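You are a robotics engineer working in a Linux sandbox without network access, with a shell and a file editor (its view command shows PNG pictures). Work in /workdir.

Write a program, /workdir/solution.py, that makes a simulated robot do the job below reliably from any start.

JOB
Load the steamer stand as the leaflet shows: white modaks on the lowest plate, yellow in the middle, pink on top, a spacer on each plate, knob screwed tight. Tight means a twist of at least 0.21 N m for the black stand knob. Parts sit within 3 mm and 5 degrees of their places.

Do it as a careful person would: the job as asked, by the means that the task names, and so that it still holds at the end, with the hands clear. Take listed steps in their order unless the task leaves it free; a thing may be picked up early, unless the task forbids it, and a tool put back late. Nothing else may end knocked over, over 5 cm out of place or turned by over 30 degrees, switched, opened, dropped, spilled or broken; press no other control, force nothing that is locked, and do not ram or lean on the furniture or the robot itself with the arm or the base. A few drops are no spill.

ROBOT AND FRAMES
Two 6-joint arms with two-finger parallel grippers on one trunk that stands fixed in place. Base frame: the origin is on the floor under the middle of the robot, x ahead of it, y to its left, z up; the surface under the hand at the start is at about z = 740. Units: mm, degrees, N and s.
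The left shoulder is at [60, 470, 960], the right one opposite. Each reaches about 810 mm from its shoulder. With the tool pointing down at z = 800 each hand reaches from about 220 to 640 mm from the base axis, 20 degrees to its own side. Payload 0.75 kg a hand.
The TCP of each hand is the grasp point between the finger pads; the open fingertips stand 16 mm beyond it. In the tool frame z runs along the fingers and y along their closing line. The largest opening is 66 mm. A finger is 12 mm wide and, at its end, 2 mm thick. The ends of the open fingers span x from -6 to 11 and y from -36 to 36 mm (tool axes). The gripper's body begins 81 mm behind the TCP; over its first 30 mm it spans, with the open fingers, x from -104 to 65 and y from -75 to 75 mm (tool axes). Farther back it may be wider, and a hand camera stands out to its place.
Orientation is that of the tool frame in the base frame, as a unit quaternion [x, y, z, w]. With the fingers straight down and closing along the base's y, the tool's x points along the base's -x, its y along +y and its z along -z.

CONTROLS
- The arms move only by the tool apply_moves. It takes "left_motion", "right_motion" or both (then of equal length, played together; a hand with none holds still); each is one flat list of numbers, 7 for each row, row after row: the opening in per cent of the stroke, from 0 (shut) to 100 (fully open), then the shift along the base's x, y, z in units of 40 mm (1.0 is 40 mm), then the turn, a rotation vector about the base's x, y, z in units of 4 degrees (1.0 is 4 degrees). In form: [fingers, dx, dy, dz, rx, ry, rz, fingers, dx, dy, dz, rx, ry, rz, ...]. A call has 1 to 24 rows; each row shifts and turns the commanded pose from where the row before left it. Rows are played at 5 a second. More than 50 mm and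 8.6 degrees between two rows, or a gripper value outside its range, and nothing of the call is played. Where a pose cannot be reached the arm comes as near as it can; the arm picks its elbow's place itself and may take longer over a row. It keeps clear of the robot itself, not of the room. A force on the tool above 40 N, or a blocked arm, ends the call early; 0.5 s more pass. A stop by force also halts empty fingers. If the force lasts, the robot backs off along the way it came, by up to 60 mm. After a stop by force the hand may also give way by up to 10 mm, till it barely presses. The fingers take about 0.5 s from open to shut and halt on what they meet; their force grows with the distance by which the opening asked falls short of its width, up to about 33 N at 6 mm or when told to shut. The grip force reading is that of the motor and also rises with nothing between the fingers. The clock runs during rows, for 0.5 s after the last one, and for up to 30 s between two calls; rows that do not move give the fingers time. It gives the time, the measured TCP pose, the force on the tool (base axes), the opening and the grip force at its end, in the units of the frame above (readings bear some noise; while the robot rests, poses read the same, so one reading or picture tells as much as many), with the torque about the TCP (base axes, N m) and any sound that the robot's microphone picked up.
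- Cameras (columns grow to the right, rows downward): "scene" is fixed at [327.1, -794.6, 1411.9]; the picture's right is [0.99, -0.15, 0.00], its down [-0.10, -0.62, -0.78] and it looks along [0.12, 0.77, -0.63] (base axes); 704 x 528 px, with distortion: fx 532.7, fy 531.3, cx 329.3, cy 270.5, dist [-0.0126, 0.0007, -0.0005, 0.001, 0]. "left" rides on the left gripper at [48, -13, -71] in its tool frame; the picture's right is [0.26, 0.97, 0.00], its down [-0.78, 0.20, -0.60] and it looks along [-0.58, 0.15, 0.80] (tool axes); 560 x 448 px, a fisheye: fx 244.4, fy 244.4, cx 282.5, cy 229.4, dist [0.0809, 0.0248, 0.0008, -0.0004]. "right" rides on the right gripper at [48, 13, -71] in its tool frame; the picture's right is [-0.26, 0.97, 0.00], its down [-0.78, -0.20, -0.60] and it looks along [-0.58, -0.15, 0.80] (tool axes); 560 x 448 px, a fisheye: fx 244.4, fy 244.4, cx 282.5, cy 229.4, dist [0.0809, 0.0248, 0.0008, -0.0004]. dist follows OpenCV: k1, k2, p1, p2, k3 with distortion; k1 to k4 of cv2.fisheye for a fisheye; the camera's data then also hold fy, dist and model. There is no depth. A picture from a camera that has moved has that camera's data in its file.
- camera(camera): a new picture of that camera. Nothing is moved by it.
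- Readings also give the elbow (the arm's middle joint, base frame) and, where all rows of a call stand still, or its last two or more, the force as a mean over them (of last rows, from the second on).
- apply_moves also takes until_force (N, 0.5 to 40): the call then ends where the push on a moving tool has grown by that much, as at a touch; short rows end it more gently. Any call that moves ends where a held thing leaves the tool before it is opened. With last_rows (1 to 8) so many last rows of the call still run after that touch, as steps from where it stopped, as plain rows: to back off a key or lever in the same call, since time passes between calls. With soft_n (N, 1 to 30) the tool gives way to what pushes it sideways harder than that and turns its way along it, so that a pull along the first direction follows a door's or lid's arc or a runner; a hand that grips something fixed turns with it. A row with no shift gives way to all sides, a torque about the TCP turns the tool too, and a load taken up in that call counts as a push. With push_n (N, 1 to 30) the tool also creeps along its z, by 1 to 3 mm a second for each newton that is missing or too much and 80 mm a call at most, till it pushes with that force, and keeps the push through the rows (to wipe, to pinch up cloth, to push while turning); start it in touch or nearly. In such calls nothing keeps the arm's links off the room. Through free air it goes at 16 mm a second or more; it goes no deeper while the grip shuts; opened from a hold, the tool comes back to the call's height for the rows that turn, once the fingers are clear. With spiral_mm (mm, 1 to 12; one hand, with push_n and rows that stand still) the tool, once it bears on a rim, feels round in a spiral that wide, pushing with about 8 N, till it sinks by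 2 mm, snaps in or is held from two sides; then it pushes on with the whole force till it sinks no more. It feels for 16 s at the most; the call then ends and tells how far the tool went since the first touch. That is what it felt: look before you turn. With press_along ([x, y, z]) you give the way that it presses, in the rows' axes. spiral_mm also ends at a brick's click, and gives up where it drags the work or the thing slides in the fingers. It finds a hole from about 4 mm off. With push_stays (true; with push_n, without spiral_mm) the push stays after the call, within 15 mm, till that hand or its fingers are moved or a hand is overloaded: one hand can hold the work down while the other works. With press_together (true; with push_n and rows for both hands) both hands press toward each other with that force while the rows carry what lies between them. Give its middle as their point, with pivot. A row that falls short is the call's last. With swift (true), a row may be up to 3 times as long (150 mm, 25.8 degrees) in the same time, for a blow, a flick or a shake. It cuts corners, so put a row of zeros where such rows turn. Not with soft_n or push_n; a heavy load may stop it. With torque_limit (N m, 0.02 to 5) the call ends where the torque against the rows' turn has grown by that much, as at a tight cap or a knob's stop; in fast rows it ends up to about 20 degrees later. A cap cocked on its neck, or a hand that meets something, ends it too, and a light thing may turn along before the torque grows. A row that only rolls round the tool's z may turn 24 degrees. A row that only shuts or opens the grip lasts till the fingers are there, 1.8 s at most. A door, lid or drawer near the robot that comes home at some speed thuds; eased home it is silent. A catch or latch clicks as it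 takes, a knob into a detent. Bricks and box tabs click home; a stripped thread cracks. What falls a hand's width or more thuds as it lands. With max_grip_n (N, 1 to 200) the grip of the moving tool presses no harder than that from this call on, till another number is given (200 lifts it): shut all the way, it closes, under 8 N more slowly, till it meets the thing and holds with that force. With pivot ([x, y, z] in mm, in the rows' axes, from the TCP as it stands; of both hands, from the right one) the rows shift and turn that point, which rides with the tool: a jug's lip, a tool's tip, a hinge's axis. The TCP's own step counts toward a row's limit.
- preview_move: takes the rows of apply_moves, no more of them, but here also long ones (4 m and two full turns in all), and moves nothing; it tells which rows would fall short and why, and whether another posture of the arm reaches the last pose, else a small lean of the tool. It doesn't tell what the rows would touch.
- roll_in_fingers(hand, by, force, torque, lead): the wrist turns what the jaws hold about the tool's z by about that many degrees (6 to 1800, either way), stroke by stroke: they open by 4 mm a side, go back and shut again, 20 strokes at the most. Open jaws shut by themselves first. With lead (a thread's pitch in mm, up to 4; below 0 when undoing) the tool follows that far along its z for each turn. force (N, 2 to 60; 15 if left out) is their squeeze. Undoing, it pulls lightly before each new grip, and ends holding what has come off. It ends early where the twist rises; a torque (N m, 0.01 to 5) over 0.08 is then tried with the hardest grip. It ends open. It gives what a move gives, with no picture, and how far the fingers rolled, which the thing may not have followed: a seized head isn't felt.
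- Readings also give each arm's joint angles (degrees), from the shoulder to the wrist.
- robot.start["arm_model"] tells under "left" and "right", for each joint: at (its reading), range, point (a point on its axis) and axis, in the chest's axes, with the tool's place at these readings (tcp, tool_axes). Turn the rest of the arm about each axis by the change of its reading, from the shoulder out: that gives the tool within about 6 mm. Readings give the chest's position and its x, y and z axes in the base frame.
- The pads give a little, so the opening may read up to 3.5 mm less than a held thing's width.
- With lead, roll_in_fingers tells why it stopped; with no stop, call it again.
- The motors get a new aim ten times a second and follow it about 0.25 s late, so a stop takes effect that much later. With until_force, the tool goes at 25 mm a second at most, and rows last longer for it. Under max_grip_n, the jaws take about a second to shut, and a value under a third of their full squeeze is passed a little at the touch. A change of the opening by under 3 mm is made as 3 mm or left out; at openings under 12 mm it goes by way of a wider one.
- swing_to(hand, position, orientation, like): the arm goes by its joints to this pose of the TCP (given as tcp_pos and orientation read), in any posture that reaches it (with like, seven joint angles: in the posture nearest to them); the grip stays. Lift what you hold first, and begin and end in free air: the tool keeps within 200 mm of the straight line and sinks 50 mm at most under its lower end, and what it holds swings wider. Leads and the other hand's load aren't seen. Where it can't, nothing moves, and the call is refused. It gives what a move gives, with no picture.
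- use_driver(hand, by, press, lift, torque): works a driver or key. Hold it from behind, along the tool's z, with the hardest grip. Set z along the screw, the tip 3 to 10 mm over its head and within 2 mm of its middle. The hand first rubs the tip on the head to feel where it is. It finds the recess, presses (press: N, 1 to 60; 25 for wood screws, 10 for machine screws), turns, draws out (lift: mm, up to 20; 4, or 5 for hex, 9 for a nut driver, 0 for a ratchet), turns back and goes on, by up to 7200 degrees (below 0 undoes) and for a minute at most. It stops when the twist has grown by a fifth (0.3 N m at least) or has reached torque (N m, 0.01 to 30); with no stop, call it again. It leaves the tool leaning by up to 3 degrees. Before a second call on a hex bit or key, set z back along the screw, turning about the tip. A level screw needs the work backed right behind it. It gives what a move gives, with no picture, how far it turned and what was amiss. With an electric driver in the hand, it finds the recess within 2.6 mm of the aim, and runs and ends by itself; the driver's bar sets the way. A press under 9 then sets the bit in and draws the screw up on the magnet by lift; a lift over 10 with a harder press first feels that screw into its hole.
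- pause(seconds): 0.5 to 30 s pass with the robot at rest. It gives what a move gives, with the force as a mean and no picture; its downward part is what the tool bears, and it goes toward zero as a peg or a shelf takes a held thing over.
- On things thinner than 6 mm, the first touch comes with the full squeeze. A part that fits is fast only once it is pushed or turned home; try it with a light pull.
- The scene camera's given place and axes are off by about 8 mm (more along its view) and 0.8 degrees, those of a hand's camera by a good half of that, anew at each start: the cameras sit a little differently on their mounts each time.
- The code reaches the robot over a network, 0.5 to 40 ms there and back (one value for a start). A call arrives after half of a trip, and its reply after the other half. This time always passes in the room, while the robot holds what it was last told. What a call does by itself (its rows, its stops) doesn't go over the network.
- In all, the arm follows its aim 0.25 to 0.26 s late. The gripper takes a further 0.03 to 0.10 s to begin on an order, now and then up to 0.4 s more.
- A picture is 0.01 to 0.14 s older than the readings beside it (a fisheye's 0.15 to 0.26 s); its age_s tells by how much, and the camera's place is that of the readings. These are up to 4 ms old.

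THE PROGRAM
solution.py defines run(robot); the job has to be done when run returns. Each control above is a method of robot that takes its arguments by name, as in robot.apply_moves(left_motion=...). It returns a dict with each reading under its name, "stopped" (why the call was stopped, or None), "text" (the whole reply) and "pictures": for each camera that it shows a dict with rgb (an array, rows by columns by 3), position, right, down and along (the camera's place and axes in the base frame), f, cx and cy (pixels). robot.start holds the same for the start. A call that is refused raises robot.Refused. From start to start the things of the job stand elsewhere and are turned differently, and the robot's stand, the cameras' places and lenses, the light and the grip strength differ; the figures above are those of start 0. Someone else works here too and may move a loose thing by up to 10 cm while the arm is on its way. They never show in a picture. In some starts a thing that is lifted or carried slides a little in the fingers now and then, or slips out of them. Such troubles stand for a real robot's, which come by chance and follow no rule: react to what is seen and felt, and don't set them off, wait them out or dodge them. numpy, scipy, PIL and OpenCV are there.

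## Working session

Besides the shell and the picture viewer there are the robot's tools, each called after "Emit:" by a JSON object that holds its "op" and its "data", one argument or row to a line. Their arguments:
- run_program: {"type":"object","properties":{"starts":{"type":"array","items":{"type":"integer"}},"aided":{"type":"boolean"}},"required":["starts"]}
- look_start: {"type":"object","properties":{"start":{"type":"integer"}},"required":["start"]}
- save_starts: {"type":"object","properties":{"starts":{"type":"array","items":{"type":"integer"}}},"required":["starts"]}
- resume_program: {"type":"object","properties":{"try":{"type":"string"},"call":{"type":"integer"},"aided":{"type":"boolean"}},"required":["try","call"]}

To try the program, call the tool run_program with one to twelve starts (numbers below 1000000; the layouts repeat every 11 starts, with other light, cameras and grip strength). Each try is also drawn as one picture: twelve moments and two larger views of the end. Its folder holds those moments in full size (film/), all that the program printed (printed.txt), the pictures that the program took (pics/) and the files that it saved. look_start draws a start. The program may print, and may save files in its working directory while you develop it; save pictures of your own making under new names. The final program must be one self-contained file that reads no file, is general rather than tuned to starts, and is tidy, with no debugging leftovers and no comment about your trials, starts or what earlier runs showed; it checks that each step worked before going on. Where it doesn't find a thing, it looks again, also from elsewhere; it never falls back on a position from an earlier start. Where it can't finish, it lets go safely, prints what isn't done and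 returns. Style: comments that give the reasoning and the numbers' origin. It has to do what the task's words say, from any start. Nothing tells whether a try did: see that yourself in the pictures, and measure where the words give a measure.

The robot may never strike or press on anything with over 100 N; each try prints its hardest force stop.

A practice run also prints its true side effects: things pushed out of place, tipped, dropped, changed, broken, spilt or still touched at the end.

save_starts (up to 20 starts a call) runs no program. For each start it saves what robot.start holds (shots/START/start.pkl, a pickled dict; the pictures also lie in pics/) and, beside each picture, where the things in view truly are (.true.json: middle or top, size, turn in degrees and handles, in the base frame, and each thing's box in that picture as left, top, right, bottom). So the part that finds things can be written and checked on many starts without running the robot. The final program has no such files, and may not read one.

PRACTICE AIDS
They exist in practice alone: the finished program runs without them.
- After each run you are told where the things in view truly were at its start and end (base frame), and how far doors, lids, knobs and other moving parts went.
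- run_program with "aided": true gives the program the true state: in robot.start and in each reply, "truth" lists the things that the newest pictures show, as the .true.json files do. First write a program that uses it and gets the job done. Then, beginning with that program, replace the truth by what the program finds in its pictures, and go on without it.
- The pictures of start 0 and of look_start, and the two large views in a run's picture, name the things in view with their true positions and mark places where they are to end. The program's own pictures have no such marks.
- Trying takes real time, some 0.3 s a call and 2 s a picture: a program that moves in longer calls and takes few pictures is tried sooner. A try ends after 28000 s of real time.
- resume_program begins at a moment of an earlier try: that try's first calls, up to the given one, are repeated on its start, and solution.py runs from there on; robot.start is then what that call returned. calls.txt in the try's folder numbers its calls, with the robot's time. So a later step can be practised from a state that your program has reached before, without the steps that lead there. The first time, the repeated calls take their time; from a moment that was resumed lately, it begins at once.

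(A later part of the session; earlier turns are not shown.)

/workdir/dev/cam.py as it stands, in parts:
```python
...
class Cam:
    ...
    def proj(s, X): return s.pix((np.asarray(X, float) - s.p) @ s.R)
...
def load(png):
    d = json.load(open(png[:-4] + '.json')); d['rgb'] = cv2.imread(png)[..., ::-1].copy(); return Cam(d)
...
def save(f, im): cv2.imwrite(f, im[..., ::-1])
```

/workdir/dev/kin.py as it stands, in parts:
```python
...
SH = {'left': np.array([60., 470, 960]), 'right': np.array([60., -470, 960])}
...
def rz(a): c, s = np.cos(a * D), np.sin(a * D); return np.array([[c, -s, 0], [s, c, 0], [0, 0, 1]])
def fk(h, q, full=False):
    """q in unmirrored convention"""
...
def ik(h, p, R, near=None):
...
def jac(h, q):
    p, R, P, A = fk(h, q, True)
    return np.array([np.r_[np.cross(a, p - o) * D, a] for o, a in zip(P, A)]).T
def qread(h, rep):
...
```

Emit:
{"op": "run_program", "data": {
  "starts": [8,6],
  "aided": true
}}

```text
start 8: the program ran to its end; ended at 251 s after 278 calls; force stops 1, the hardest at 40 N; side effects: none; picture: runs/007_start8/film.png
truly, at the start (base frame, mm): steamer stand foot middle [621.0, -119.0, 840.0], turned 1.0 degrees; steamer plate middle [392.0, -23.0, 750.0], turned -89.0 degrees; brass spacer middle [447.0, 168.0, 756.0], turned 138.0 degrees; white modak middle [457.0, -507.0, 764.0], turned -4.0 degrees; white modak middle [426.0, -366.0, 764.0], turned -78.0 degrees; white modak middle [637.0, -320.0, 764.0], turned -105.0 degrees; white modak middle [652.0, -390.0, 764.0], turned -68.0 degrees; steamer plate middle [647.0, 86.0, 750.0], turned -58.0 degrees; brass spacer middle [519.0, 255.0, 756.0], turned 109.0 degrees; yellow modak middle [668.0, -461.0, 764.0], turned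 -31.0 degrees; yellow modak middle [582.0, -406.0, 764.0], turned -179.0 degrees; yellow modak middle [527.0, -492.0, 764.0], turned 107.0 degrees; yellow modak middle [566.0, -335.0, 764.0], turned 144.0 degrees; steamer plate middle [653.0, 331.0, 750.0], turned -93.0 degrees; brass spacer middle [370.0, 227.0, 756.0], turned -160.0 degrees; pink modak middle [496.0, -351.0, 764.0], turned 33.0 degrees
truly, at the end (base frame, mm): steamer stand foot middle [608.0, -127.0, 840.0], turned 0.0 degrees; steamer plate middle [392.0, -23.0, 750.0], turned -89.0 degrees; brass spacer middle [447.0, 168.0, 756.0], turned 138.0 degrees; white modak middle [457.0, -507.0, 764.0], turned -4.0 degrees; white modak middle [426.0, -366.0, 764.0], turned -78.0 degrees; white modak middle [637.0, -320.0, 764.0], turned -105.0 degrees; white modak middle [652.0, -390.0, 764.0], turned -68.0 degrees; steamer plate middle [647.0, 86.0, 750.0], turned -58.0 degrees; brass spacer middle [519.0, 255.0, 756.0], turned 109.0 degrees; yellow modak middle [668.0, -461.0, 764.0], turned -31.0 degrees; yellow modak middle [582.0, -406.0, 764.0], turned -179.0 degrees; yellow modak middle [527.0, -492.0, 764.0], turned 107.0 degrees; yellow modak middle [566.0, -335.0, 764.0], turned 144.0 degrees; steamer plate middle [653.0, 331.0, 750.0], turned -93.0 degrees; brass spacer middle [370.0, 227.0, 756.0], turned -160.0 degrees; pink modak middle [496.0, -351.0, 764.0], turned 33.0 degrees
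[array([392., -23., 750.]), array([647.,  86., 750.]), array([653., 331., 750.])]
shut right cmd [ 623.88 -113.72  920.  ] pos [622.9, -116.0, 907.4] F [-3.4, -1.2, 0.5] open 7.6 28.9 []
up right cmd [ 623.88 -113.72  980.  ] pos [614.8, -120.7, 922.1] F [-5.2, -3.4, -14.2] open 7.6 29.1 []
  stopped stopped in row 3 (right hand): the force on the tool passed its limit at 40 N (the readings are from after the stop); the commanded pose is now the measured one
over right cmd [ 533.88 -113.72  980.  ] pos [608.8, -123.4, 907.2] F [-10.1, -5.2, -4.1] open 7.6 29.0 [('stops so far', '1, the hardest at 40 N'), ('stopped in row 3 (right hand)', 'the force on the tool passed its limit at 40 N (the readings are from after the stop); the commanded pose is now the measured one')]
down right cmd [ 533.88 -113.72  922.  ] pos [621.6, -116.5, 906.3] F [-7.1, -3.9, 24.6] open 4.7 28.4 [('stops so far', '1, the hardest at 40 N')]
every row is in reach

start 6: the program ran to its end; ended at 233 s after 271 calls; force stops 1, the hardest at 40 N; side effects: none; picture: runs/007_start6/film.png
truly, at the start (base frame, mm): steamer stand foot middle [646.0, -109.0, 840.0], turned 93.0 degrees; steamer plate middle [388.0, 36.0, 750.0], turned 47.0 degrees; brass spacer middle [370.0, 220.0, 756.0], turned -30.0 degrees; white modak middle [488.0, -421.0, 764.0], turned -12.0 degrees; white modak middle [478.0, -277.0, 764.0], turned -86.0 degrees; white modak middle [694.0, -263.0, 764.0], turned -113.0 degrees; white modak middle [698.0, -334.0, 764.0], turned -76.0 degrees; steamer plate middle [680.0, 85.0, 750.0], turned -70.0 degrees; brass spacer middle [417.0, 232.0, 756.0], turned -122.0 degrees; yellow modak middle [703.0, -406.0, 764.0], turned -39.0 degrees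; yellow modak middle [627.0, -339.0, 764.0], turned 173.0 degrees; yellow modak middle [560.0, -416.0, 764.0], turned 99.0 degrees; yellow modak middle [622.0, -267.0, 764.0], turned 136.0 degrees; steamer plate middle [696.0, 284.0, 750.0], turned -54.0 degrees; brass spacer middle [486.0, 381.0, 756.0], turned -152.0 degrees; pink modak middle [550.0, -272.0, 764.0], turned 25.0 degrees
truly, at the end (base frame, mm): steamer stand foot middle [628.0, -115.0, 840.0], turned 91.0 degrees; steamer plate middle [388.0, 36.0, 750.0], turned 47.0 degrees; brass spacer middle [370.0, 220.0, 756.0], turned -30.0 degrees; white modak middle [488.0, -421.0, 764.0], turned -12.0 degrees; white modak middle [478.0, -277.0, 764.0], turned -86.0 degrees; white modak middle [694.0, -263.0, 764.0], turned -113.0 degrees; white modak middle [698.0, -334.0, 764.0], turned -76.0 degrees; steamer plate middle [680.0, 85.0, 750.0], turned -70.0 degrees; brass spacer middle [417.0, 232.0, 756.0], turned -122.0 degrees; yellow modak middle [703.0, -406.0, 764.0], turned -39.0 degrees; yellow modak middle [627.0, -339.0, 764.0], turned 173.0 degrees; yellow modak middle [560.0, -416.0, 764.0], turned 99.0 degrees; yellow modak middle [622.0, -267.0, 764.0], turned 136.0 degrees; steamer plate middle [696.0, 284.0, 750.0], turned -54.0 degrees; brass spacer middle [486.0, 381.0, 756.0], turned -152.0 degrees; pink modak middle [550.0, -272.0, 764.0], turned 25.0 degrees
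[array([388.,  36., 750.]), array([680.,  85., 750.]), array([696., 284., 750.])]
shut right cmd [ 647.2  -104.32  920.36] pos [648.6, -112.6, 897.9] F [5.4, 2.4, 0.3] open 7.5 33.0 []
up right cmd [ 647.2  -104.32  980.36] pos [640.6, -111.8, 924.8] F [-16.6, -9.6, -15.8] open 7.5 33.5 []
  stopped stopped in row 3 (right hand): the force on the tool passed its limit at 40 N (the readings are from after the stop); the commanded pose is now the measured one
over right cmd [ 557.2  -104.32  980.36] pos [630.2, -116.3, 897.6] F [-10.4, -6.4, -2.8] open 7.5 32.5 [('stops so far', '1, the hardest at 40 N'), ('stopped in row 3 (right hand)', 'the force on the tool passed its limit at 40 N (the readings are from after the stop); the commanded pose is now the measured one')]
down right cmd [ 557.2  -104.32  922.36] pos [644.4, -108.1, 902.8] F [-4.6, -4.0, 27.6] open 7.5 33.0 [('stops so far', '1, the hardest at 40 N')]
every row is in reach
```

```bash
cd /workdir; python3 - <<'EOF'
import pickle,sys
sys.path.insert(0,'dev')
from kin import *
np.set_printoptions(precision=1, suppress=True, linewidth=200)
for s in (8,6):
  log=pickle.load(open(f'/workdir/runs/007_start{s}/log.pkl','rb'))
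  for e in log[-16:]:
    if e[0]=='move' and e[1]=='right':
        r=e[4]; h='right'; q=qread(h,r); Jm=jac(h,q); tau=Jm[:3].T@np.array(r[h+'_contact_force'])/D/1000+Jm[3:].T@np.array(r[h+'_moment'])
        qc=ik(h,e[2],e[3],q)
        print(e[2], np.array(r['right_tcp_pos'])-e[2], q, q-qc if qc is not None else None, r['right_contact_force'], tau)
    elif e[0]=='cam': print('   ',[ (t['centre'],t['tilt'],t['foot_top_z']) for t in e[3]['truth'] if 'foot' in t['name']])
EOF
```

```text
    [([621.0, -119.0, 840.0], 0, [740.0, 940.0])]
[396.6 -12.2 990. ] [ -0.1  -2.3 -11.8] [ 54.7  45.2  35.5  -3.4  94.9 111.8] [-0.2  0.3  1.6  0.3 -0.6  0.2] [-9.5, -14.9, -3.6] [-0.8  1.7  3.7 -0.1  3.5  0.1]
[ 581. -144.  940.] [ -3.1  -6.6 -14.6] [31.7 30.1 81.7 -0.1 28.4 -0.1] [-0.4  0.6  0.9 -0.   0.6 -0.1] [-8.2, -5.9, 0.0] [-0.4  0.5  2.8 -0.1  1.7 -0. ]
[ 621. -119.  908.] [ -3.6  -5.6 -16. ] [31.8 41.7 67.7 -0.2 30.6  0.1] [-0.2  0.6  1.2 -0.2  0.1  0.1] [-10.6, -7.2, 0.5] [-0.3  0.5  3.  -0.1  1.8 -0.1]
[ 625.3 -112.3  923.6] [ -3.1  -5.5 -15.6] [32.2 42.3 63.4 -0.5 34.1  0.6] [-0.2  0.5  1.2 -0.1  0.  -0. ] [-11.1, -7.8, 0.0] [-0.4  0.6  3.1 -0.1  2.  -0. ]
[ 623.9 -113.7  920. ] [ -0.4  -3.2 -11.2] [32.2 42.3 63.4 -0.5 33.7  0.6] [-0.2  0.8  0.  -0.1  0.5  0.1] [2.6, 0.6, 1.8] [-0.5 -1.2 -1.2 -0.1 -0.5 -0.1]
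    [([621.0, -119.0, 840.0], 0, [740.0, 940.0])]
[ 623.9 -113.7  920. ] [ -1.   -2.3 -12.6] [32.2 42.3 63.7  0.  33.2 -0.1] [-0.2  0.8  0.4  0.4  0.  -0.6] [-3.4, -1.2, 0.5] [ 0.5 -0.3  0.4 -0.1  0.3 -0.1]
[ 623.9 -113.7  980. ] [ -9.1  -7.  -57.9] [32.2 42.1 59.   0.1 43.5 -0.1] [-0.2  3.3  2.5  0.4  0.8 -0.6] [-5.2, -3.4, -14.2] [-0.   9.5  7.1  0.   2.6  0. ]
    [([613.0, -125.0, 855.0], 0, [755.0, 955.0])]
[ 533.9 -113.7  980. ] [ 74.9  -9.7 -72.8] [32.5 41.6 62.7 -1.3 40.7  1.6] [ -5.8  18.6 -20.6   6.7   8.6  -9.9] [-10.1, -5.2, -4.1] [0.6 3.2 4.3 0.2 2.2 0.1]
    [([607.0, -128.0, 841.0], 1, [740.0, 942.0])]
[ 533.9 -113.7  922. ] [ 87.7  -2.8 -15.7] [32.4 42.1 64.5 -1.4 32.5  1.6] [ -6.   15.  -24.1   9.6   9.6 -13.2] [-7.1, -3.9, 24.6] [  0.3 -15.3  -7.8  -0.1  -1.4  -0. ]
[ 533.9 -113.7  922. ] [ 87.2  -3.1 -14.7] [32.4 41.9 64.6 -1.5 32.6  1.6] [ -5.9  14.9 -24.1   9.5   9.7 -13.2] [2.2, 0.4, 1.1] [-0.5 -0.7 -0.9 -0.1 -0.4  0. ]
[ 493.9 -143.7  982. ] [ 77.   -5.4 -76.7] [32.3 30.5 85.6 -1.6 23.1  1.7] [ -6.2  16.7 -11.4   7.8  -4.6 -11.5] [9.5, 7.2, -1.7] [ 0.6  0.3 -2.8  0.  -1.7 -0. ]
    [([608.0, -127.0, 840.0], 0, [740.0, 940.0])]
    [([646.0, -109.0, 840.0], 0, [740.0, 940.0])]
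[346.2  -9.4 990. ] [  1.2  -6.1 -24.5] [  62.4   24.6   76.6  -14.8   60.9 -127.8] [-0.3  1.7  1.4 -0.4 -0.2  0.7] [0.4, 0.6, -4.6] [-0.1  2.4  1.4  0.1  0.1  0.1]
[ 606. -134.  940.] [ -3.   -6.1 -14.2] [31.2 35.1 72.8  0.5 32.1 -0.9] [-0.4  0.5  1.1  0.5  0.4 -0.8] [-9.0, -7.8, 0.2] [-1.2  0.4  3.  -0.2  1.9 -0. ]
[ 646. -109.  908.] [ -3.5  -5.9 -15.5] [31.3 47.7 56.2  0.3 35.8 -0.6] [-0.3  0.3  1.6  0.3 -0.1 -0.6] [-12.9, -9.4, 0.2] [-0.8  0.9  3.4 -0.2  2.3 -0.1]
[ 650.2 -101.9  923. ] [ -1.7  -5.1 -15.8] [31.7 49.4 50.3  0.1 40.  -0.1] [-0.4  0.7  1.   0.5 -0.  -0.7] [-12.8, -9.4, -0.5] [-0.8  1.1  3.3 -0.2  2.4 -0. ]
[ 647.2 -104.3  920.4] [ -0.3  -3.3 -20.6] [31.7 49.5 51.5  0.1 39.1 -0.1] [-0.3  1.7 -0.2  0.4  0.4 -0.7] [10.6, 4.8, 0.1] [-1.  -0.6 -2.3 -0.2 -1.7 -0.1]
    [([646.0, -109.0, 840.0], 0, [740.0, 940.0])]
[ 647.2 -104.3  920.4] [  1.4  -8.3 -22.5] [31.4 49.4 51.8 -0.5 39.   0.3] [-0.6  1.7  0.2 -0.1  0.4 -0.2] [5.4, 2.4, 0.3] [-0.4 -0.5 -1.3 -0.2 -0.8 -0.1]
[ 647.2 -104.3  980.4] [ -6.6  -7.5 -55.6] [31.7 49.4 45.  -0.1 49.9  0.4] [-0.3  3.1  2.3  0.2  1.  -0. ] [-16.6, -9.6, -15.8] [ 0.4 11.2  9.9  0.1  4.7  0. ]
    [([638.0, -110.0, 867.0], 1, [766.0, 967.0])]
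[ 557.2 -104.3  980.4] [ 73.  -12.  -82.8] [32.  48.6 51.  -0.7 46.8  1.6] [ -5.7  20.9 -24.6   6.3  11.8  -8.6] [-10.4, -6.4, -2.8] [-0.   2.7  3.8  0.2  2.4  0.1]
    [([627.0, -115.0, 840.0], 0, [740.0, 941.0])]
[ 557.2 -104.3  922.4] [ 87.2  -3.8 -19.6] [32.  48.5 52.9 -1.1 38.4  1.3] [ -5.7  17.2 -28.3   8.1  12.4 -11.4] [-4.6, -4.0, 27.6] [ -0.6 -18.2 -10.   -0.3  -2.2  -0.1]
[ 557.2 -104.3  922.4] [ 75.1 -10.1 -74.4] [32.  51.8 55.  -0.6 38.6  1.2] [ -5.7  20.5 -26.2   8.6  12.6 -11.5] [2.3, 1.4, 3.1] [-0.  -2.3 -1.8  0.1 -0.7  0. ]
[ 517.2 -134.3  982.4] [ 73.2  -7.7 -88.6] [31.8 37.8 71.7 -0.3 37.1  0.7] [ -5.9  19.7 -18.8   7.9   7.3 -10.9] [10.2, 7.3, -1.3] [ 0.5  0.1 -2.7  0.1 -1.8  0.1]
    [([628.0, -115.0, 840.0], 0, [740.0, 940.0])]
```

```bash
cd /workdir; cat > dev/plate0.py <<'EOF'
import sys; sys.path.insert(0,'/workdir/dev')
from cam import *
from scipy.ndimage import map_coordinates
from scipy.optimize import least_squares
CUPS=np.array([[50,0],[0,50],[-50,0],[0,-50.]])
DOTS=np.array([[r*np.cos(a),r*np.sin(a),0] for k in range(4) for r,da in ((28,0),(40,0),(52,0),(72,0),(64,.12),(64,-.12)) for a in [np.pi/4+k*np.pi/2+da]])
def samp(img,uv): return map_coordinates(img,[uv[...,1],uv[...,0]],order=1,mode='constant')
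def green(c):
    x=cv2.GaussianBlur(c.rgb.astype(np.float32),(0,0),.8)
    return (x[...,1]-x[...,2]*.65-x[...,0]*.35)/(x[...,1]+20)
def coarse(c,xy,z,rad=60):
    G=(green(c)>.2).astype(np.float32)
    best=None
    for dz in (-40,-20,0,20,40):
      xs=np.arange(-rad-80,rad+81,3.); P=np.stack(list(np.meshgrid(xs+xy[0],xs+xy[1]))+[np.full((len(xs),len(xs)),z+dz)],-1)
      uv=c.proj(P).astype(np.float32); im=cv2.remap(G,uv[...,0],uv[...,1],cv2.INTER_LINEAR)
      t=np.arange(-78,79,3.); X,Y=np.meshgrid(t,t)
      for yaw in range(0,90,6):
        T=-.6*(np.hypot(X,Y)<80)
        for k in range(4):
            a=np.radians(yaw+90*k); T[np.hypot(X-50*np.cos(a),Y-50*np.sin(a))<22]=1
        m=cv2.matchTemplate(im,T.astype(np.float32),cv2.TM_CCORR); j,i=np.unravel_index(m.argmax(),m.shape)
        if best is None or m[j,i]>best[0]: best=(m[j,i],np.array([xs[i]+78+xy[0],xs[j]+78+xy[1],z+dz]),yaw)
    return best
def fit(c,p,R,geo=(21.9,0.5),verbose=False):
    g=green(c); gray=c.rgb.astype(np.float32).mean(2)
    a=np.arange(36)*np.pi/18; U=np.column_stack([np.cos(a),np.sin(a),0*a])
    C=np.repeat(np.column_stack([CUPS,np.full(4,geo[1])]),36,0); U=np.tile(U,(4,1)); E=C+U*geo[0]
    dog=cv2.GaussianBlur(gray,(0,0),2.2)-cv2.GaussianBlur(gray,(0,0),.9); dog/=cv2.GaussianBlur(gray,(0,0),3)+10
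    R0=R.copy()
    for it,w in enumerate((10,6,4,3,2,2,2)):
        uv=c.proj(E@R.T+p); tang=c.proj((E+np.cross([0,0,1],U))@R.T+p)-uv; n=np.column_stack([tang[:,1],-tang[:,0]]); n/=np.linalg.norm(n,axis=1)[:,None]
        n*=np.sign(((c.proj((E+U)@R.T+p)-uv)*n).sum(1))[:,None]
        s=np.arange(-w-2,w+2.1,.5); prof=samp(g,uv[:,None]+n[:,None]*s[None,:,None]); d=prof[:,:-4]-prof[:,4:]
        k=np.clip(d.argmax(1),1,d.shape[1]-2); i=np.arange(len(k)); off=s[k+2]+.25*(d[i,k-1]-d[i,k+1])/np.minimum(d[i,k-1]-2*d[i,k]+d[i,k+1],-1e-6)
        hit=uv+n*off[:,None]; ok=(d[i,k]>.07)&(samp(g,hit-2*n)>.2)&(samp(gray,hit+2.5*n)>60)&(np.abs(off)<w)
        dm=np.zeros(24,bool); duv=np.zeros((24,2))
        if it>=3:
            pu=c.proj(DOTS@R.T+p)
            for m,(u,v) in enumerate(np.round(pu).astype(int)):
                if not(4<u<dog.shape[1]-5 and 4<v<dog.shape[0]-5): continue
                W=dog[v-2:v+3,u-2:u+3]; jj,ii=np.unravel_index(W.argmax(),W.shape); x,y=u+ii-2,v+jj-2
                if dog[y,x]>.025 and dog[y,x]>=dog[y-1:y+2,x-1:x+2].max() and gray[y-3:y+4,x-3:x+4].min()>.25*gray[y-3:y+4,x-3:x+4].max():
                    duv[m]=x+.5*(dog[y,x-1]-dog[y,x+1])/(dog[y,x-1]-2*dog[y,x]+dog[y,x+1]), y+.5*(dog[y-1,x]-dog[y+1,x])/(dog[y-1,x]-2*dog[y,x]+dog[y+1,x]); dm[m]=True
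        we=1/.6 if dm.sum()<10 else 1/3.
        def res(x):
            Rn=Rot.from_rotvec(x[:3]).as_matrix()@R; pn=p+x[3:]
            return np.r_[((c.proj(E[ok]@Rn.T+pn)-hit[ok])*n[ok]).sum(1)*we,(c.proj(DOTS[dm]@Rn.T+pn)-duv[dm]).ravel()/.2,Rn[:2,2]/.15]
        if ok.sum()<20: return None
        r=least_squares(res,np.zeros(6),loss='cauchy' if it else 'soft_l1',x_scale=[.01]*3+[1]*3,f_scale=1.5)
        R=Rot.from_rotvec(r.x[:3]).as_matrix()@R; p=p+r.x[3:]
    e=np.linalg.norm(c.proj(DOTS[dm]@R.T+p)-duv[dm],axis=1)
    return dict(p=p,R=R,ne=ok.sum(),nd=(e<.6).sum(),rms=np.sqrt(np.mean(e[e<.6]**2)) if (e<.6).any() else 9,dots=DOTS[dm][e<.6],duv=duv[dm][e<.6],hit=hit[ok],E=E[ok],n=n[ok])
EOF
cat > dev/cal1.py <<'EOF'
from plate0 import *
import pickle, kin
np.set_printoptions(precision=1, suppress=True, linewidth=200)
for s in (8,6):
    log=pickle.load(open(f'/workdir/runs/007_start{s}/log.pkl','rb'))
    pl={8:[(392,-23,-89),(647,86,-58),(653,331,-93)],6:[(388,36,47),(680,85,-70),(696,284,-54)]}[s]
    out=[]
    for e in log:
        if e[0]!='cam' or e[2] not in('pose','back'): continue
        h=e[1]; c=Cam(e[3]['pictures'][h]); fits={}
        for k,(x,y,yaw) in enumerate(pl):
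            P=np.array([x,y,742.]); uv=c.proj(P)
            if np.linalg.norm(P-c.p)>420 or not(20<uv[0]<540 and 0<uv[1]<400): continue
            sc,p,yw=coarse(c,P[:2],742.,45)
            f=fit(c,p,kin.rz(yw))
            if f and f['nd']>=8:
                yw=np.degrees(np.arctan2(f['R'][1,0],f['R'][0,0])); kk=round((yaw+45-yw)/90); f['R']=f['R']@kin.rz(90*kk); f['dots']=f['dots']@kin.rz(90*kk); f['E']=f['E']@kin.rz(90*kk); fits[k]=f
        q=kin.qread(h,e[4]); out.append((h,e[2],q,e[4][h+'_tcp_pos'],{k:v for k,v in e[3]['pictures'][h].items() if k!='rgb'},fits))
        if fits:
            k=max(fits,key=lambda k:fits[k]['nd']); f=fits[k]; x,y,yaw=pl[k]
            Rc=kin.rz(yaw+45)@f['R'].T; tcp=np.array(e[4][h+'_tcp_pos']); true=Rc@(tcp-f['p'])+[x,y,742]
            print(s,h[0],e[2],q,k,f['nd'],'%.2f'%f['rms'],'dp',true-tcp,'dr',Rot.from_matrix(Rc@kin.rz(0)).as_rotvec(degrees=True)@kin.rz(q[0]))
    pickle.dump((pl,out),open(f'/workdir/dev/cal{s}.pkl','wb'))
EOF
cd dev; time python3 cal1.py > cal1.txt; head -90 cal1.txt; wc -l cal1.txt
```

```text
8 l pose [-18.1  34.7  83.8  10.   42.2  -2.7] 2 23 0.13 dp [ 4.1  2.  -9.9] dr [-1.   0.3 -0.2]
8 l pose [-35.4  39.2  76.7   1.8  29.2  -2.3] 1 23 0.12 dp [ 6.7  1.  -7.7] dr [-0.3  0.  -0.8]
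8 l pose [-58.2  37.9  79.9   1.   47.8  -3.2] 0 24 0.10 dp [  2.7   0.1 -10.3] dr [-0.9  0.  -0.9]
8 l pose [-61.7  33.   76.1   4.2  61.6 -18.7] 0 24 0.12 dp [  1.7   0.8 -10.7] dr [-1.3  0.2 -1.3]
8 l pose [-60.4  47.   59.1   3.7  69.5 -28.8] 0 24 0.09 dp [  1.8   1.4 -10.9] dr [-1.5  0.2 -1.4]
8 l pose [-56.8  50.   54.7  -0.7  68.6 -33.4] 0 22 0.11 dp [  1.7   0.8 -10.6] dr [-1.4  0.  -1.5]
8 l back [-56.6  51.6  54.6  -0.6  68.6 -33.2] 0 20 0.11 dp [  1.5   1.4 -10.6] dr [-1.5  0.1 -1.4]
8 l back [-57.1  50.   54.2  -1.   68.6 -33.9] 0 23 0.14 dp [  2.    0.4 -10.2] dr [-1.4  0.  -1.4]
8 l back [-56.6  49.7  54.8  -1.   68.5 -33.8] 0 22 0.13 dp [  1.8   0.8 -10.2] dr [-1.4  0.1 -1.5]
8 l back [-57.2  51.3  54.4  -0.8  68.4 -33.3] 0 16 0.11 dp [  3.4   0.2 -10.3] dr [-1.2 -0.4 -1.6]
8 l pose [-59.3  54.3  39.5   0.6  90.3 -19.2] 0 24 0.09 dp [ -0.4   1.6 -11. ] dr [-1.9  0.  -1.9]
8 l pose [-31.6  61.2  35.7  -7.2  62.5 -15. ] 1 22 0.09 dp [ 4.2 -0.9 -8.1] dr [-1.1 -0.2 -1.7]
8 l pose [-14.8  51.8  38.2  -0.4  91.4  10.2] 2 24 0.11 dp [  0.3  -0.7 -10.1] dr [-2.2 -0.2 -1.5]
8 l pose [-14.2  50.2  42.8   0.5  93.2  15.8] 2 24 0.11 dp [ -0.4  -1.  -10.2] dr [-2.3 -0.2 -1.3]
8 l pose [-12.5  46.5  65.2  -1.7  65.1  19.2] 2 21 0.14 dp [ 1.7 -0.8 -9.9] dr [-1.9 -0.2 -0.7]
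8 l pose [-27.   42.5  60.2 -14.1  60.5  39.5] 1 22 0.11 dp [ 3.2 -2.6 -7. ] dr [-1.3 -0.6 -1.5]
8 l pose [-29.7  37.9  73.4 -15.7  42.6  29.9] 1 22 0.11 dp [ 5.  -1.5 -7. ] dr [-0.8 -0.5 -1.1]
8 l pose [-30.8  34.8  86.1 -14.7  29.6  24.6] 1 22 0.20 dp [ 6.2 -0.2 -7.1] dr [-0.6 -0.3 -0.7]
8 l back [-30.7  34.8  87.2 -14.8  29.1  24.7] 1 23 0.22 dp [ 6.1  0.1 -7.2] dr [-0.5 -0.2 -0.7]
8 l back [-31.2  33.4  86.3 -15.4  29.3  24.7] 1 22 0.17 dp [ 6.7 -0.9 -5.9] dr [-0.6 -0.5 -0.6]
8 l back [-30.6  33.5  86.7 -15.2  29.8  24.3] 1 22 0.16 dp [ 6.3  0.  -7.3] dr [-0.6 -0.3 -0.7]
8 l back [-31.4  34.9  85.9 -14.5  29.7  24. ] 1 22 0.22 dp [ 7.1 -0.5 -7. ] dr [ 0.1 -0.6 -1. ]
8 l pose [-52.1  27.   91.9 -12.   44.6  32.4] 0 24 0.12 dp [ 2.1 -1.5 -8.5] dr [-1.  -0.4 -0.9]
8 l pose [-51.6  20.2  92.  -10.   55.1  32.9] 0 23 0.14 dp [ 0.6 -1.8 -8.9] dr [-1.3 -0.5 -1.1]
8 l pose [-52.9  42.5  72.7 -10.9  52.1  35.8] 0 24 0.14 dp [ 0.9 -1.3 -8.8] dr [-1.2 -0.5 -1. ]
8 l pose [-61.7  42.5  73.    9.7  51.9  54.2] 0 23 0.12 dp [  0.8   1.7 -11.5] dr [-1.2  0.3 -1. ]
8 l pose [-54.7  32.7  78.5  -1.6  66.6  21.4] 0 24 0.15 dp [ -0.4   0.2 -10.3] dr [-1.7 -0.1 -1.3]
8 l pose [-51.6  33.3  79.5  -8.2  54.2 101.9] 0 24 0.13 dp [-0.7  0.2 -9.6] dr [-1.6 -0.4 -1.2]
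8 l pose [-48.   29.   87.9  -1.1  46.6  96.1] 0 23 0.15 dp [  0.3   0.5 -10.2] dr [-1.3 -0.2 -0.9]
8 l pose [-43.   27.9  88.4 -11.2  54.2  82.5] 0 22 0.15 dp [-0.2 -1.5 -9.2] dr [-1.6 -0.5 -1. ]
8 l back [-42.7  27.8  89.1 -10.9  54.4  82. ] 0 22 0.14 dp [-0.2 -1.2 -8.9] dr [-1.6 -0.5 -1. ]
8 l back [-43.2  26.7  88.  -11.2  54.6  81.5] 0 22 0.14 dp [-0.3 -1.9 -8.3] dr [-1.8 -0.5 -1.1]
8 l back [-42.7  26.4  89.1 -11.2  54.5  81.5] 0 22 0.16 dp [-0.6 -1.7 -8.4] dr [-1.5 -0.5 -1. ]
8 l back [-43.2  27.9  88.  -10.7  54.5  81.8] 0 22 0.11 dp [ 0.3 -2.1 -8.7] dr [-1.5 -0.5 -1.1]
8 l pose [-52.2  25.4  98.4  -9.6  34.8  77.6] 0 23 0.14 dp [ 1.9 -0.6 -9.3] dr [-0.9 -0.4 -0.7]
8 l pose [-29.4  35.9  75.2  -2.6  42.7  99.6] 1 24 0.16 dp [ 3.1  0.2 -9.3] dr [-1.2 -0.  -1.3]
8 l pose [ -5.2  34.9  68.2  -5.   65.1 112.9] 2 23 0.11 dp [-0.  -0.9 -9.6] dr [-2.  -0.3 -1. ]
8 l pose [-38.8  45.4  64.   12.5  43.  -23.4] 1 24 0.15 dp [ 5.8  1.9 -9.4] dr [-0.6  0.4 -1.1]
8 l pose [-42.1  43.6  65.4  11.4  48.4 -61.2] 1 23 0.14 dp [ 5.4  2.9 -9.7] dr [-0.8  0.5 -1.1]
8 l pose [-20.4  36.7  87.1  25.5  31.2 -43.9] 2 22 0.15 dp [ 5.5  5.6 -9.7] dr [-0.6  0.6  0.1]
8 l pose [-67.2  23.3  99.4  25.8  34.  -46.3] 0 24 0.15 dp [  5.7   2.  -10.6] dr [-0.3  0.7 -0.4]
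8 l pose [-66.3  30.6  99.3  37.5  29.4  42.4] 0 24 0.12 dp [  4.7   3.7 -11.9] dr [-0.5  0.7 -0.4]
8 l back [-65.6  31.9  99.1  37.2  29.5  43.6] 0 22 0.14 dp [  5.    4.4 -12.1] dr [-0.5  0.7 -0.4]
8 l back [-66.3  30.7  98.4  37.6  29.2  42.7] 0 24 0.10 dp [  4.9   3.6 -11.7] dr [-0.5  0.7 -0.4]
8 l back [-65.8  30.8  99.   37.4  29.7  42.9] 0 24 0.11 dp [  4.8   4.2 -12. ] dr [-0.4  0.6 -0.2]
8 l back [-66.4  32.1  98.6  38.1  29.1  42.6] 0 24 0.12 dp [  4.8   3.6 -11.7] dr [-0.4  0.7 -0.4]
8 r pose [ 56.2   9.1 106.9   1.4  41.   -3. ] 0 24 0.14 dp [ 1.8 -9.3 -5.3] dr [-0.   2.5 -2.2]
8 r pose [ 52.2  13.5 102.8   4.   53.3 -17.8] 0 24 0.14 dp [  2.6 -10.   -3.1] dr [-0.5  2.5 -2.2]
8 r pose [ 52.1  30.   89.2   3.9  53.3 -20. ] 0 24 0.11 dp [  2.5 -10.4  -2.3] dr [-0.7  2.4 -2.1]
8 r pose [ 53.3  33.1  79.3   4.9  56.1 -20.6] 0 24 0.10 dp [  2.7 -10.   -3.2] dr [-0.6  2.5 -2.3]
8 r pose [ 52.8  39.9  75.5   1.1  63.8 -26.3] 0 19 0.07 dp [ 3.7 -9.9 -0.8] dr [-1.1  2.2 -2.4]
8 r pose [ 52.2  27.4  84.5   1.6  66.5 -25.2] 0 24 0.14 dp [  3.7 -10.3  -1.4] dr [-0.9  2.3 -2.3]
8 r pose [55.8 26.1 90.7 -0.  57.6  0. ] 0 24 0.15 dp [  2.2 -10.   -2.1] dr [-0.9  2.3 -2.4]
8 r pose [55.6 33.3 70.5 -0.3 79.2 -7.7] 0 24 0.12 dp [ 3.2 -9.7  0.3] dr [-1.4  2.4 -2.5]
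8 r back [55.6 34.7 70.6 -0.  79.6 -7.7] 0 24 0.10 dp [  2.4 -10.2  -0.4] dr [-1.5  2.3 -2.5]
8 r back [55.2 33.1 69.8 -0.3 79.4 -8.3] 0 24 0.09 dp [  3.1 -10.    0. ] dr [-1.4  2.3 -2.5]
8 r back [55.6 33.1 70.7 -0.3 79.6 -8.1] 0 24 0.11 dp [  3.1 -10.    0.2] dr [-1.4  2.3 -2.4]
8 r back [55.2 34.5 69.8 -0.1 79.4 -7.9] 0 24 0.07 dp [ 2.8 -9.4  0.2] dr [-1.4  2.4 -2.5]
8 r pose [55.4 39.8 62.7  0.2 74.  -4.4] 0 24 0.10 dp [  2.7 -10.1  -1.3] dr [-1.   2.3 -2.6]
8 r pose [55.3 46.4 57.4  0.1 78.6 -3.3] 0 24 0.10 dp [ 2.8 -9.9 -0.1] dr [-1.3  2.4 -2.5]
8 r pose [56.3 42.2 51.   0.1 88.8 -6.9] 0 24 0.12 dp [  3.2 -10.3  -0.4] dr [-1.2  2.3 -2.6]
8 r pose [58.6 40.5 69.1 -2.7 69.6 37.6] 0 22 0.10 dp [ 0.4 -8.7 -1. ] dr [-1.   2.3 -2.5]
8 r pose [61.9 32.7 74.6 -9.5 64.6 42.9] 0 24 0.11 dp [ 0.7 -8.7 -2.8] dr [-0.9  2.  -2.8]
8 r pose [ 62.8  32.8  88.1 -20.6  45.1  53.7] 0 23 0.12 dp [ 1.9 -9.  -3.6] dr [-0.6  1.7 -2.8]
8 r pose [60.5 35.1 82.3 -5.  49.7 86.7] 0 24 0.11 dp [-0.2 -5.2 -3.2] dr [-0.3  2.4 -2.4]
8 r pose [ 60.5  25.5  98.  -25.7  37.1 137.9] 0 21 0.08 dp [ 2.3 -2.3 -3.2] dr [-0.1  1.7 -2.8]
8 r back [ 60.6  25.7  98.8 -26.3  37.1 138.6] 0 20 0.09 dp [ 1.2 -2.3 -3.5] dr [ 0.2  1.7 -3. ]
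8 r back [ 60.1  24.3  97.9 -26.3  37.  137.8] 0 20 0.09 dp [ 2.3 -2.4 -3.2] dr [-0.1  1.7 -2.8]
8 r back [ 60.5  24.4  98.7 -25.8  37.2 137.7] 0 21 0.09 dp [ 1.9 -3.2 -3.4] dr [-0.1  1.7 -2.7]
8 r back [ 60.   25.7  97.9 -25.8  37.  138.2] 0 20 0.08 dp [ 2.3 -2.3 -3.5] dr [-0.1  1.6 -2.8]
8 r pose [ 63.5  25.6 103.5 -31.8  27.2 121.5] 0 23 0.10 dp [ 2.4 -4.5 -4.6] dr [-0.2  1.7 -2.8]
8 r pose [ 64.8  22.5 113.4 -53.4  20.6  75.4] 0 23 0.14 dp [ 6.5 -8.9 -4.5] dr [-0.7  0.9 -3. ]
8 r pose [  66.2   26.9  109.7  -71.4   29.5 -100.9] 0 20 0.08 dp [11.1 -0.7  3. ] dr [-0.6 -0.6 -2.6]
8 r pose [ 53.6  11.2 112.   -0.6  34.9 -51.3] 0 24 0.15 dp [ 5.4 -9.2 -4.3] dr [ 0.1  2.2 -2.1]
8 r pose [ 48.1  15.3 104.3  11.   44.1 -56.1] 0 24 0.15 dp [ 3.6 -8.5 -3.9] dr [-0.1  2.6 -1.9]
8 r pose [ 44.7   5.6 120.9  25.4  32.4 -48.5] 0 24 0.19 dp [-0.5 -7.  -6. ] dr [ 0.6  2.6 -1.3]
8 r pose [  50.2   47.5   46.    -0.1   88.7 -148.7] 0 24 0.11 dp [ 7.1 -2.6 -0.5] dr [-0.9  2.  -2.7]
8 r pose [ 54.7  45.7  40.9  -3.5  90.6 111.7] 0 24 0.12 dp [-0.9 -1.7 -1.6] dr [-0.9  2.4 -2.9]
8 r back [ 55.2  45.6  40.2  -3.5  90.8 112.1] 0 24 0.15 dp [-0.8 -1.6 -1.3] dr [-0.8  2.5 -2.9]
8 r back [ 54.7  44.3  40.   -3.7  90.6 111.7] 0 24 0.09 dp [-0.4 -1.  -1.2] dr [-0.9  2.5 -3. ]
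8 r back [ 55.2  43.9  41.3  -3.7  90.1 111.7] 0 24 0.14 dp [-0.8 -1.3 -1.3] dr [-0.9  2.4 -2.9]
8 r back [ 54.7  45.7  40.3  -3.3  90.5 112.1] 0 24 0.11 dp [-0.4 -1.1 -1. ] dr [-0.7  2.2 -3.3]
6 l pose [-51.3  22.1  94.5  -1.6  60.8  20.9] 0 22 0.09 dp [-7.9 -7.5 -0.4] dr [-3.5 -5.   7.2]
6 l pose [-57.9  21.5  90.3   2.5  58.8 -11.3] 0 22 0.11 dp [-10.9  -8.    1. ] dr [-4.2 -4.8  6.5]
6 l pose [-59.1  22.1  91.1   4.8  55.5 -20.3] 0 17 0.10 dp [-11.4  -8.9   0.9] dr [-4.2 -4.8  6.5]
6 l pose [-53.6  38.8  75.7  -1.   58.7 -33.1] 1 9 0.23 dp [ -6.8 -10.3   2.2] dr [-3.9 -3.8  7.4]
6 l pose [-56.6  39.9  66.2   0.6  77.8 -19.5] 0 9 0.06 dp [-11.8  -9.6  -1.3] dr [-3.1 -4.5  6.3]
6 l back [-56.5  41.1  66.8   0.9  77.7 -19. ] 0 9 0.12 dp [-11.7  -9.9  -1.5] dr [-2.9 -4.4  6.5]
6 l back [-56.4  39.6  66.6   0.5  77.8 -19.7] 0 10 0.11 dp [-11.4  -8.   -1.3] dr [-3.7 -4.6  6.4]
6 l pose [-55.5  41.6  60.6  -0.6  78.6  23. ] 1 18 0.22 dp [-8.7 -7.1 -0.1] dr [-3.9 -5.   6.2]
159 cal1.txt
real	0m16.678s
user	0m16.412s
sys	0m0.392s
```

```bash
cd /workdir/dev; cat > cal2.py <<'EOF'
from plate0 import *
import pickle, kin
from kin import *
np.set_printoptions(precision=2, suppress=True, linewidth=200)
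def levers(h,q):
    p,R,P,A=fk(h,q,True); e,w=P[2],P[3]
    # masses (kg) at points: upper arm, forearm, hand
    pts=[(P[0]+(e-P[0])*.65,.8,1),(e+(w-e)*.45,.65,2),(w+(p-w)*.4+R[:,0]*-15,.75,5)]
    t=np.zeros(6)
    for c,m,last in pts:
        for k in range(last+1): t[k]+=np.cross((c-P[k])/1000,[0,0,-9.81*m])@A[k]
    return t
for s in (8,6):
    pl,out=pickle.load(open(f'cal{s}.pkl','rb'))
    for h in ('left','right'):
        data=[]
        for hh,tag,q,tcp,pic,fits in out:
            if hh!=h or not fits: continue
            c=Cam(dict(pic,rgb=None)); p,R=fk(h,q)
            for k,f in fits.items():
                if f['nd']<15: continue
                data.append((q,k,R.T@(c.p-p),R.T@c.R,c.R.T@(f['p']-c.p),c.R.T@f['R'],levers(h,q)))
        cp=np.mean([d[2] for d in data],0); cR=Rot.from_matrix([d[3] for d in data]).mean().as_matrix()
        print('==',s,h,len(data),cp,np.std([d[2] for d in data],0),Rot.from_matrix(cR).as_rotvec(degrees=True))
        for name,use in (('offsets+mount',[1,1,0,0,0,0]),('+flex',[1,1,1,0,0,0]),('+flex+base',[1,1,1,1,0,0]),('+flex+gain',[1,1,1,0,1,0]),('+flex+len',[1,1,1,0,0,1]),('all',[1,1,1,1,1,1])):
            sig=np.r_[[5.*use[0]]*6,np.array([5,5,5,1,1,1])*use[1],np.array([0,.3,.3,1,1,0])*use[2],np.array([5,5,5,1,1,0])*use[3],[.01*use[4]]*6,[3*use[5]]*3,[.3]*9]
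            def res(u,full=False):
                x=u*sig; r=[]
                for q,k,_,_,pp,pR,tau in data:
                    p,R,P,A=fk(h,q+x[:6]+x[12:18]*tau+x[24:30]*(q-[0,30,80,0,50,0]),True)
                    p=p+x[30]*(P[2]-P[0])/306+x[31]*(P[3]-P[2])/300+x[32]*R[:,2]
                    B=Rot.from_rotvec(x[21:24],degrees=True).as_matrix(); p=SH[h]+B@(p-SH[h])+x[18:21]; R=B@R
                    Rc=R@Rot.from_rotvec(x[9:12],degrees=True).as_matrix()@cR; pc=p+R@(cp+x[6:9])
                    X=x[33+3*k:36+3*k]+pl[k]
                    r.append(np.r_[(pc+Rc@pp-[X[0],X[1],742])/.5,Rot.from_matrix(Rc@pR@rz(X[2]+45).T).as_rotvec(degrees=True)/.15])
                return np.array(r) if full else np.r_[np.ravel(r),u]
            r=least_squares(res,np.zeros(len(sig)),max_nfev=8); x=r.x*sig; E=res(r.x,True)
            print('%-14s'%name,'rms',np.sqrt((E**2).mean(0))*([.5]*3+[.15]*3),'off',x[:6],'mount',x[6:12])
            if use[2]: print('       flex',x[12:18],'base',x[18:24] if use[3] else '','gain',x[24:30]*100 if use[4] else '','len',x[30:33] if use[5] else '')
EOF
time python3 cal2.py
```

```text
== 8 left 49 [ 48.02 -12.81 -71.38] [0.2  0.17 0.15] [-31.18 -23.96  72.35]
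offsets+mount  rms [0.45 0.3  0.44 0.1  0.15 0.09] off [ 0.83 -0.15  0.32 -2.16  0.07  2.48] mount [-1.53 -0.59 10.39 -0.21 -0.21  0.13]
+flex          rms [0.47 0.29 0.4  0.1  0.14 0.09] off [ 0.81 -0.31  0.79 -2.13  0.07  2.47] mount [-1.44 -0.46 10.49 -0.19 -0.2   0.13]
       flex [-0.    0.02 -0.16 -0.15  0.06 -0.  ] base  gain  len 
+flex+base     rms [0.42 0.27 0.28 0.09 0.12 0.08] off [ 0.61  0.3  -0.01 -2.2   0.19  2.38] mount [-1.69 -0.52  8.99 -0.16 -0.18  0.13]
       flex [ 0.    0.   -0.01 -0.06  0.05  0.  ] base [ 0.45  2.71 -1.6  -0.12 -0.3   0.  ] gain  len 
+flex+gain     rms [0.46 0.29 0.38 0.1  0.14 0.09] off [ 0.81  0.5   0.56 -2.13  0.04  2.46] mount [-1.42 -0.55 10.36 -0.19 -0.18  0.13]
       flex [ 0.   -0.1  -0.08 -0.36  0.03 -0.  ] base  gain [-0.01  0.66 -0.16 -0.1  -0.12  0.04] len 
+flex+len      rms [0.45 0.29 0.4  0.1  0.14 0.09] off [ 0.82  0.12  0.54 -2.14  0.1   2.44] mount [-1.61 -0.62  7.24 -0.2  -0.17  0.13]
       flex [ 0.   -0.   -0.19 -0.2   0.11  0.  ] base  gain  len [-0.51 -0.92  2.61]
all            rms [0.42 0.26 0.27 0.09 0.12 0.08] off [ 0.68  0.16  0.29 -2.19  0.2   2.38] mount [-1.6  -0.53  6.45 -0.16 -0.19  0.13]
       flex [ 0.    0.02 -0.11 -0.26  0.37  0.  ] base [ 1.41  2.02 -2.91 -0.13 -0.32  0.  ] gain [ 0.21 -0.08  0.07 -0.22  0.22  0.02] len [ 0.21 -1.17  2.32]
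== 8 right 46 [ 48.01  12.86 -71.48] [0.2  0.3  0.18] [-25.71 -33.36 100.76]
offsets+mount  rms [0.54 0.57 0.81 0.15 0.18 0.11] off [-0.36  0.83 -0.73 -0.8   2.15  2.21] mount [ 4.49 -0.72 -2.58  0.32  0.12  0.15]
+flex          rms [0.52 0.51 0.42 0.18 0.15 0.11] off [-0.32  1.83 -1.08 -0.78  2.28  2.38] mount [ 4.53 -0.54 -3.37  0.37  0.1   0.15]
       flex [ 0.   -0.09 -0.06 -0.32  0.31 -0.  ] base  gain  len 
+flex+base     rms [0.42 0.31 0.41 0.1  0.15 0.1 ] off [ 0.15 -0.17  0.38 -0.83  2.16  2.66] mount [ 4.51 -1.06 -1.1   0.31  0.03  0.18]
       flex [ 0.   -0.01 -0.05 -0.   -0.09 -0.  ] base [ 6.99  2.35 -0.87 -0.18  0.09  0.  ] gain  len 
+flex+gain     rms [0.47 0.37 0.42 0.14 0.15 0.12] off [ 0.83  1.76 -2.28 -0.81  2.19  2.48] mount [ 4.82 -0.52 -5.48  0.37  0.07  0.16]
       flex [ 0.   -0.03  0.3  -0.26 -0.53 -0.  ] base  gain [-2.07 -0.43  0.43  0.14  0.22 -0.05] len 
+flex+len      rms [0.42 0.42 0.42 0.12 0.15 0.1 ] off [-0.26  0.58 -0.35 -0.83  2.17  2.45] mount [ 4.33 -1.23  0.53  0.32  0.06  0.18]
       flex [ 0.   -0.04  0.08 -0.04 -0.22  0.  ] base  gain  len [3.47 2.25 0.19]
all            rms [0.42 0.3  0.4  0.1  0.14 0.1 ] off [ 0.43 -0.07 -0.07 -0.84  2.14  2.67] mount [ 4.55 -1.07 -0.79  0.31  0.04  0.18]
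       flex [ 0.    0.01  0.06 -0.22 -0.37  0.  ] base [ 5.85  0.49  0.07 -0.16  0.1  -0.  ] gain [-0.48 -0.32 -0.12 -0.08 -0.19  0.02] len [ 0.65  1.16 -0.28]
== 6 left 29 [ 47.91 -12.67 -71.31] [0.16 0.27 0.12] [-31.13 -24.03  72.41]
offsets+mount  rms [1.84 2.34 1.54 0.46 0.28 0.18] off [ 0.83 -1.12  2.17 -4.51 -5.03 -2.96] mount [ 5.39 -1.48 -0.71 -0.82 -0.44 -0.12]
+flex          rms [1.52 2.   1.21 0.28 0.37 0.22] off [ 0.89 -3.78  1.59 -4.51 -4.92 -3.14] mount [ 4.68 -0.75  8.15 -0.59 -0.69 -0.14]
       flex [ 0.    0.14  0.63  3.49  0.89 -0.  ] base  gain  len 
+flex+base     rms [0.46 0.42 0.45 0.14 0.13 0.12] off [ 1.31 -0.03 -0.62 -4.14 -4.26 -3.71] mount [ 3.12 -0.7   1.87 -0.76 -0.15 -0.15]
       flex [ 0.   -0.04  0.13  0.59 -0.39 -0.  ] base [-16.81   3.72  -1.61  -0.1    0.42   0.  ] gain  len 
+flex+gain     rms [0.93 0.83 0.98 0.24 0.44 0.22] off [ 1.58 -1.53  5.62 -4.4  -5.38 -3.74] mount [ 4.5  -0.76  6.87 -0.73 -0.42 -0.16]
       flex [-0.   -0.23 -0.45  0.55  0.01 -0.  ] base  gain [ 2.36  0.34 -3.56  0.29 -1.72  0.3 ] len 
+flex+len      rms [1.56 1.91 0.63 0.18 0.18 0.21] off [ 0.88 -1.68  2.31 -4.52 -4.45 -3.46] mount [ 3.62 -1.24  3.38 -0.7  -0.42 -0.13]
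       flex [-0.    0.13 -0.58  2.83  1.51  0.  ] base  gain  len [-6.17 -7.55  1.22]
all            rms [0.42 0.39 0.41 0.12 0.13 0.11] off [ 1.55 -0.61  0.42 -4.14 -4.45 -3.73] mount [ 3.11 -0.89  1.65 -0.77 -0.19 -0.15]
       flex [-0.    0.04 -0.21  0.49  0.55 -0.  ] base [-12.32   0.85  -0.76  -0.06   0.45   0.  ] gain [ 0.69 -0.12  0.32 -0.48  0.56 -0.01] len [-2.64 -3.68  0.59]
== 6 right 31 [ 47.95  12.73 -71.56] [0.24 0.19 0.14] [-25.71 -33.35 100.88]
offsets+mount  rms [0.69 0.88 0.84 0.18 0.18 0.12] off [ 0.59  0.85 -0.64 -2.21  0.36  2.62] mount [-0.32 -1.79  2.93  0.21 -0.03  0.16]
+flex          rms [0.68 0.83 0.77 0.17 0.17 0.12] off [ 0.58  1.28 -0.41 -2.18  0.39  2.58] mount [-0.22 -1.78  2.79  0.24 -0.01  0.16]
       flex [ 0.   -0.04 -0.17 -0.19  0.41  0.  ] base  gain  len 
+flex+base     rms [0.56 0.77 0.76 0.17 0.13 0.11] off [ 0.52  0.69 -0.17 -1.92  0.47  2.94] mount [-0.31 -2.5   2.37  0.1  -0.04  0.2 ]
       flex [ 0.   -0.01 -0.15 -0.09  0.41  0.  ] base [-1.13  1.67 -2.52 -0.26 -0.42 -0.  ] gain  len 
+flex+gain     rms [0.63 0.82 0.76 0.17 0.16 0.11] off [ 0.01  1.34 -0.82 -2.18  0.6   2.61] mount [-0.43 -1.79  3.87  0.26  0.    0.16]
       flex [-0.   -0.07 -0.01 -0.23 -0.03 -0.  ] base  gain [ 1.    0.49  0.12  0.13 -0.34 -0.06] len 
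+flex+len      rms [0.68 0.83 0.77 0.17 0.17 0.12] off [ 0.58  1.56 -0.44 -2.17  0.4   2.58] mount [-0.21 -1.77  1.96  0.25  0.    0.16]
       flex [-0.   -0.06 -0.2  -0.23  0.39  0.  ] base  gain  len [ 0.19 -0.69  0.7 ]
all            rms [0.55 0.75 0.74 0.16 0.14 0.1 ] off [ 0.28  1.27 -0.57 -1.92  0.6   2.9 ] mount [-0.41 -2.39  1.85  0.14 -0.05  0.19]
       flex [-0.   -0.06 -0.1   0.1   0.26 -0.  ] base [-1.8   0.88 -3.24 -0.18 -0.41 -0.  ] gain [ 0.36  0.29  0.21  0.27  0.1  -0.04] len [ 1.24 -0.7   0.67]
real	0m19.668s
user	0m32.768s
sys	0m0.032s
```

```bash
cd /workdir; P=runs/006_start0/pics; python3 - <<'EOF'
from PIL import Image
import numpy as np
P='/workdir/runs/006_start0/pics/'
ims=[np.array(Image.open(P+f).convert('RGB')) for f in ('016_left.png','020_left.png','025_left.png','030_left.png')]
ims=[(255*(i/255.)**.55).astype(np.uint8)[110:] for i in ims]
M=np.vstack([np.hstack(ims[:2]),np.hstack(ims[2:])])
Image.fromarray(M).resize((int(M.shape[1]*1.6),int(M.shape[0]*1.6)),Image.BICUBIC).save('/workdir/v/a.png')
im=np.array(Image.open(P+'003_scene.png').convert('RGB'))
EOF
```

```text
(no output)
```

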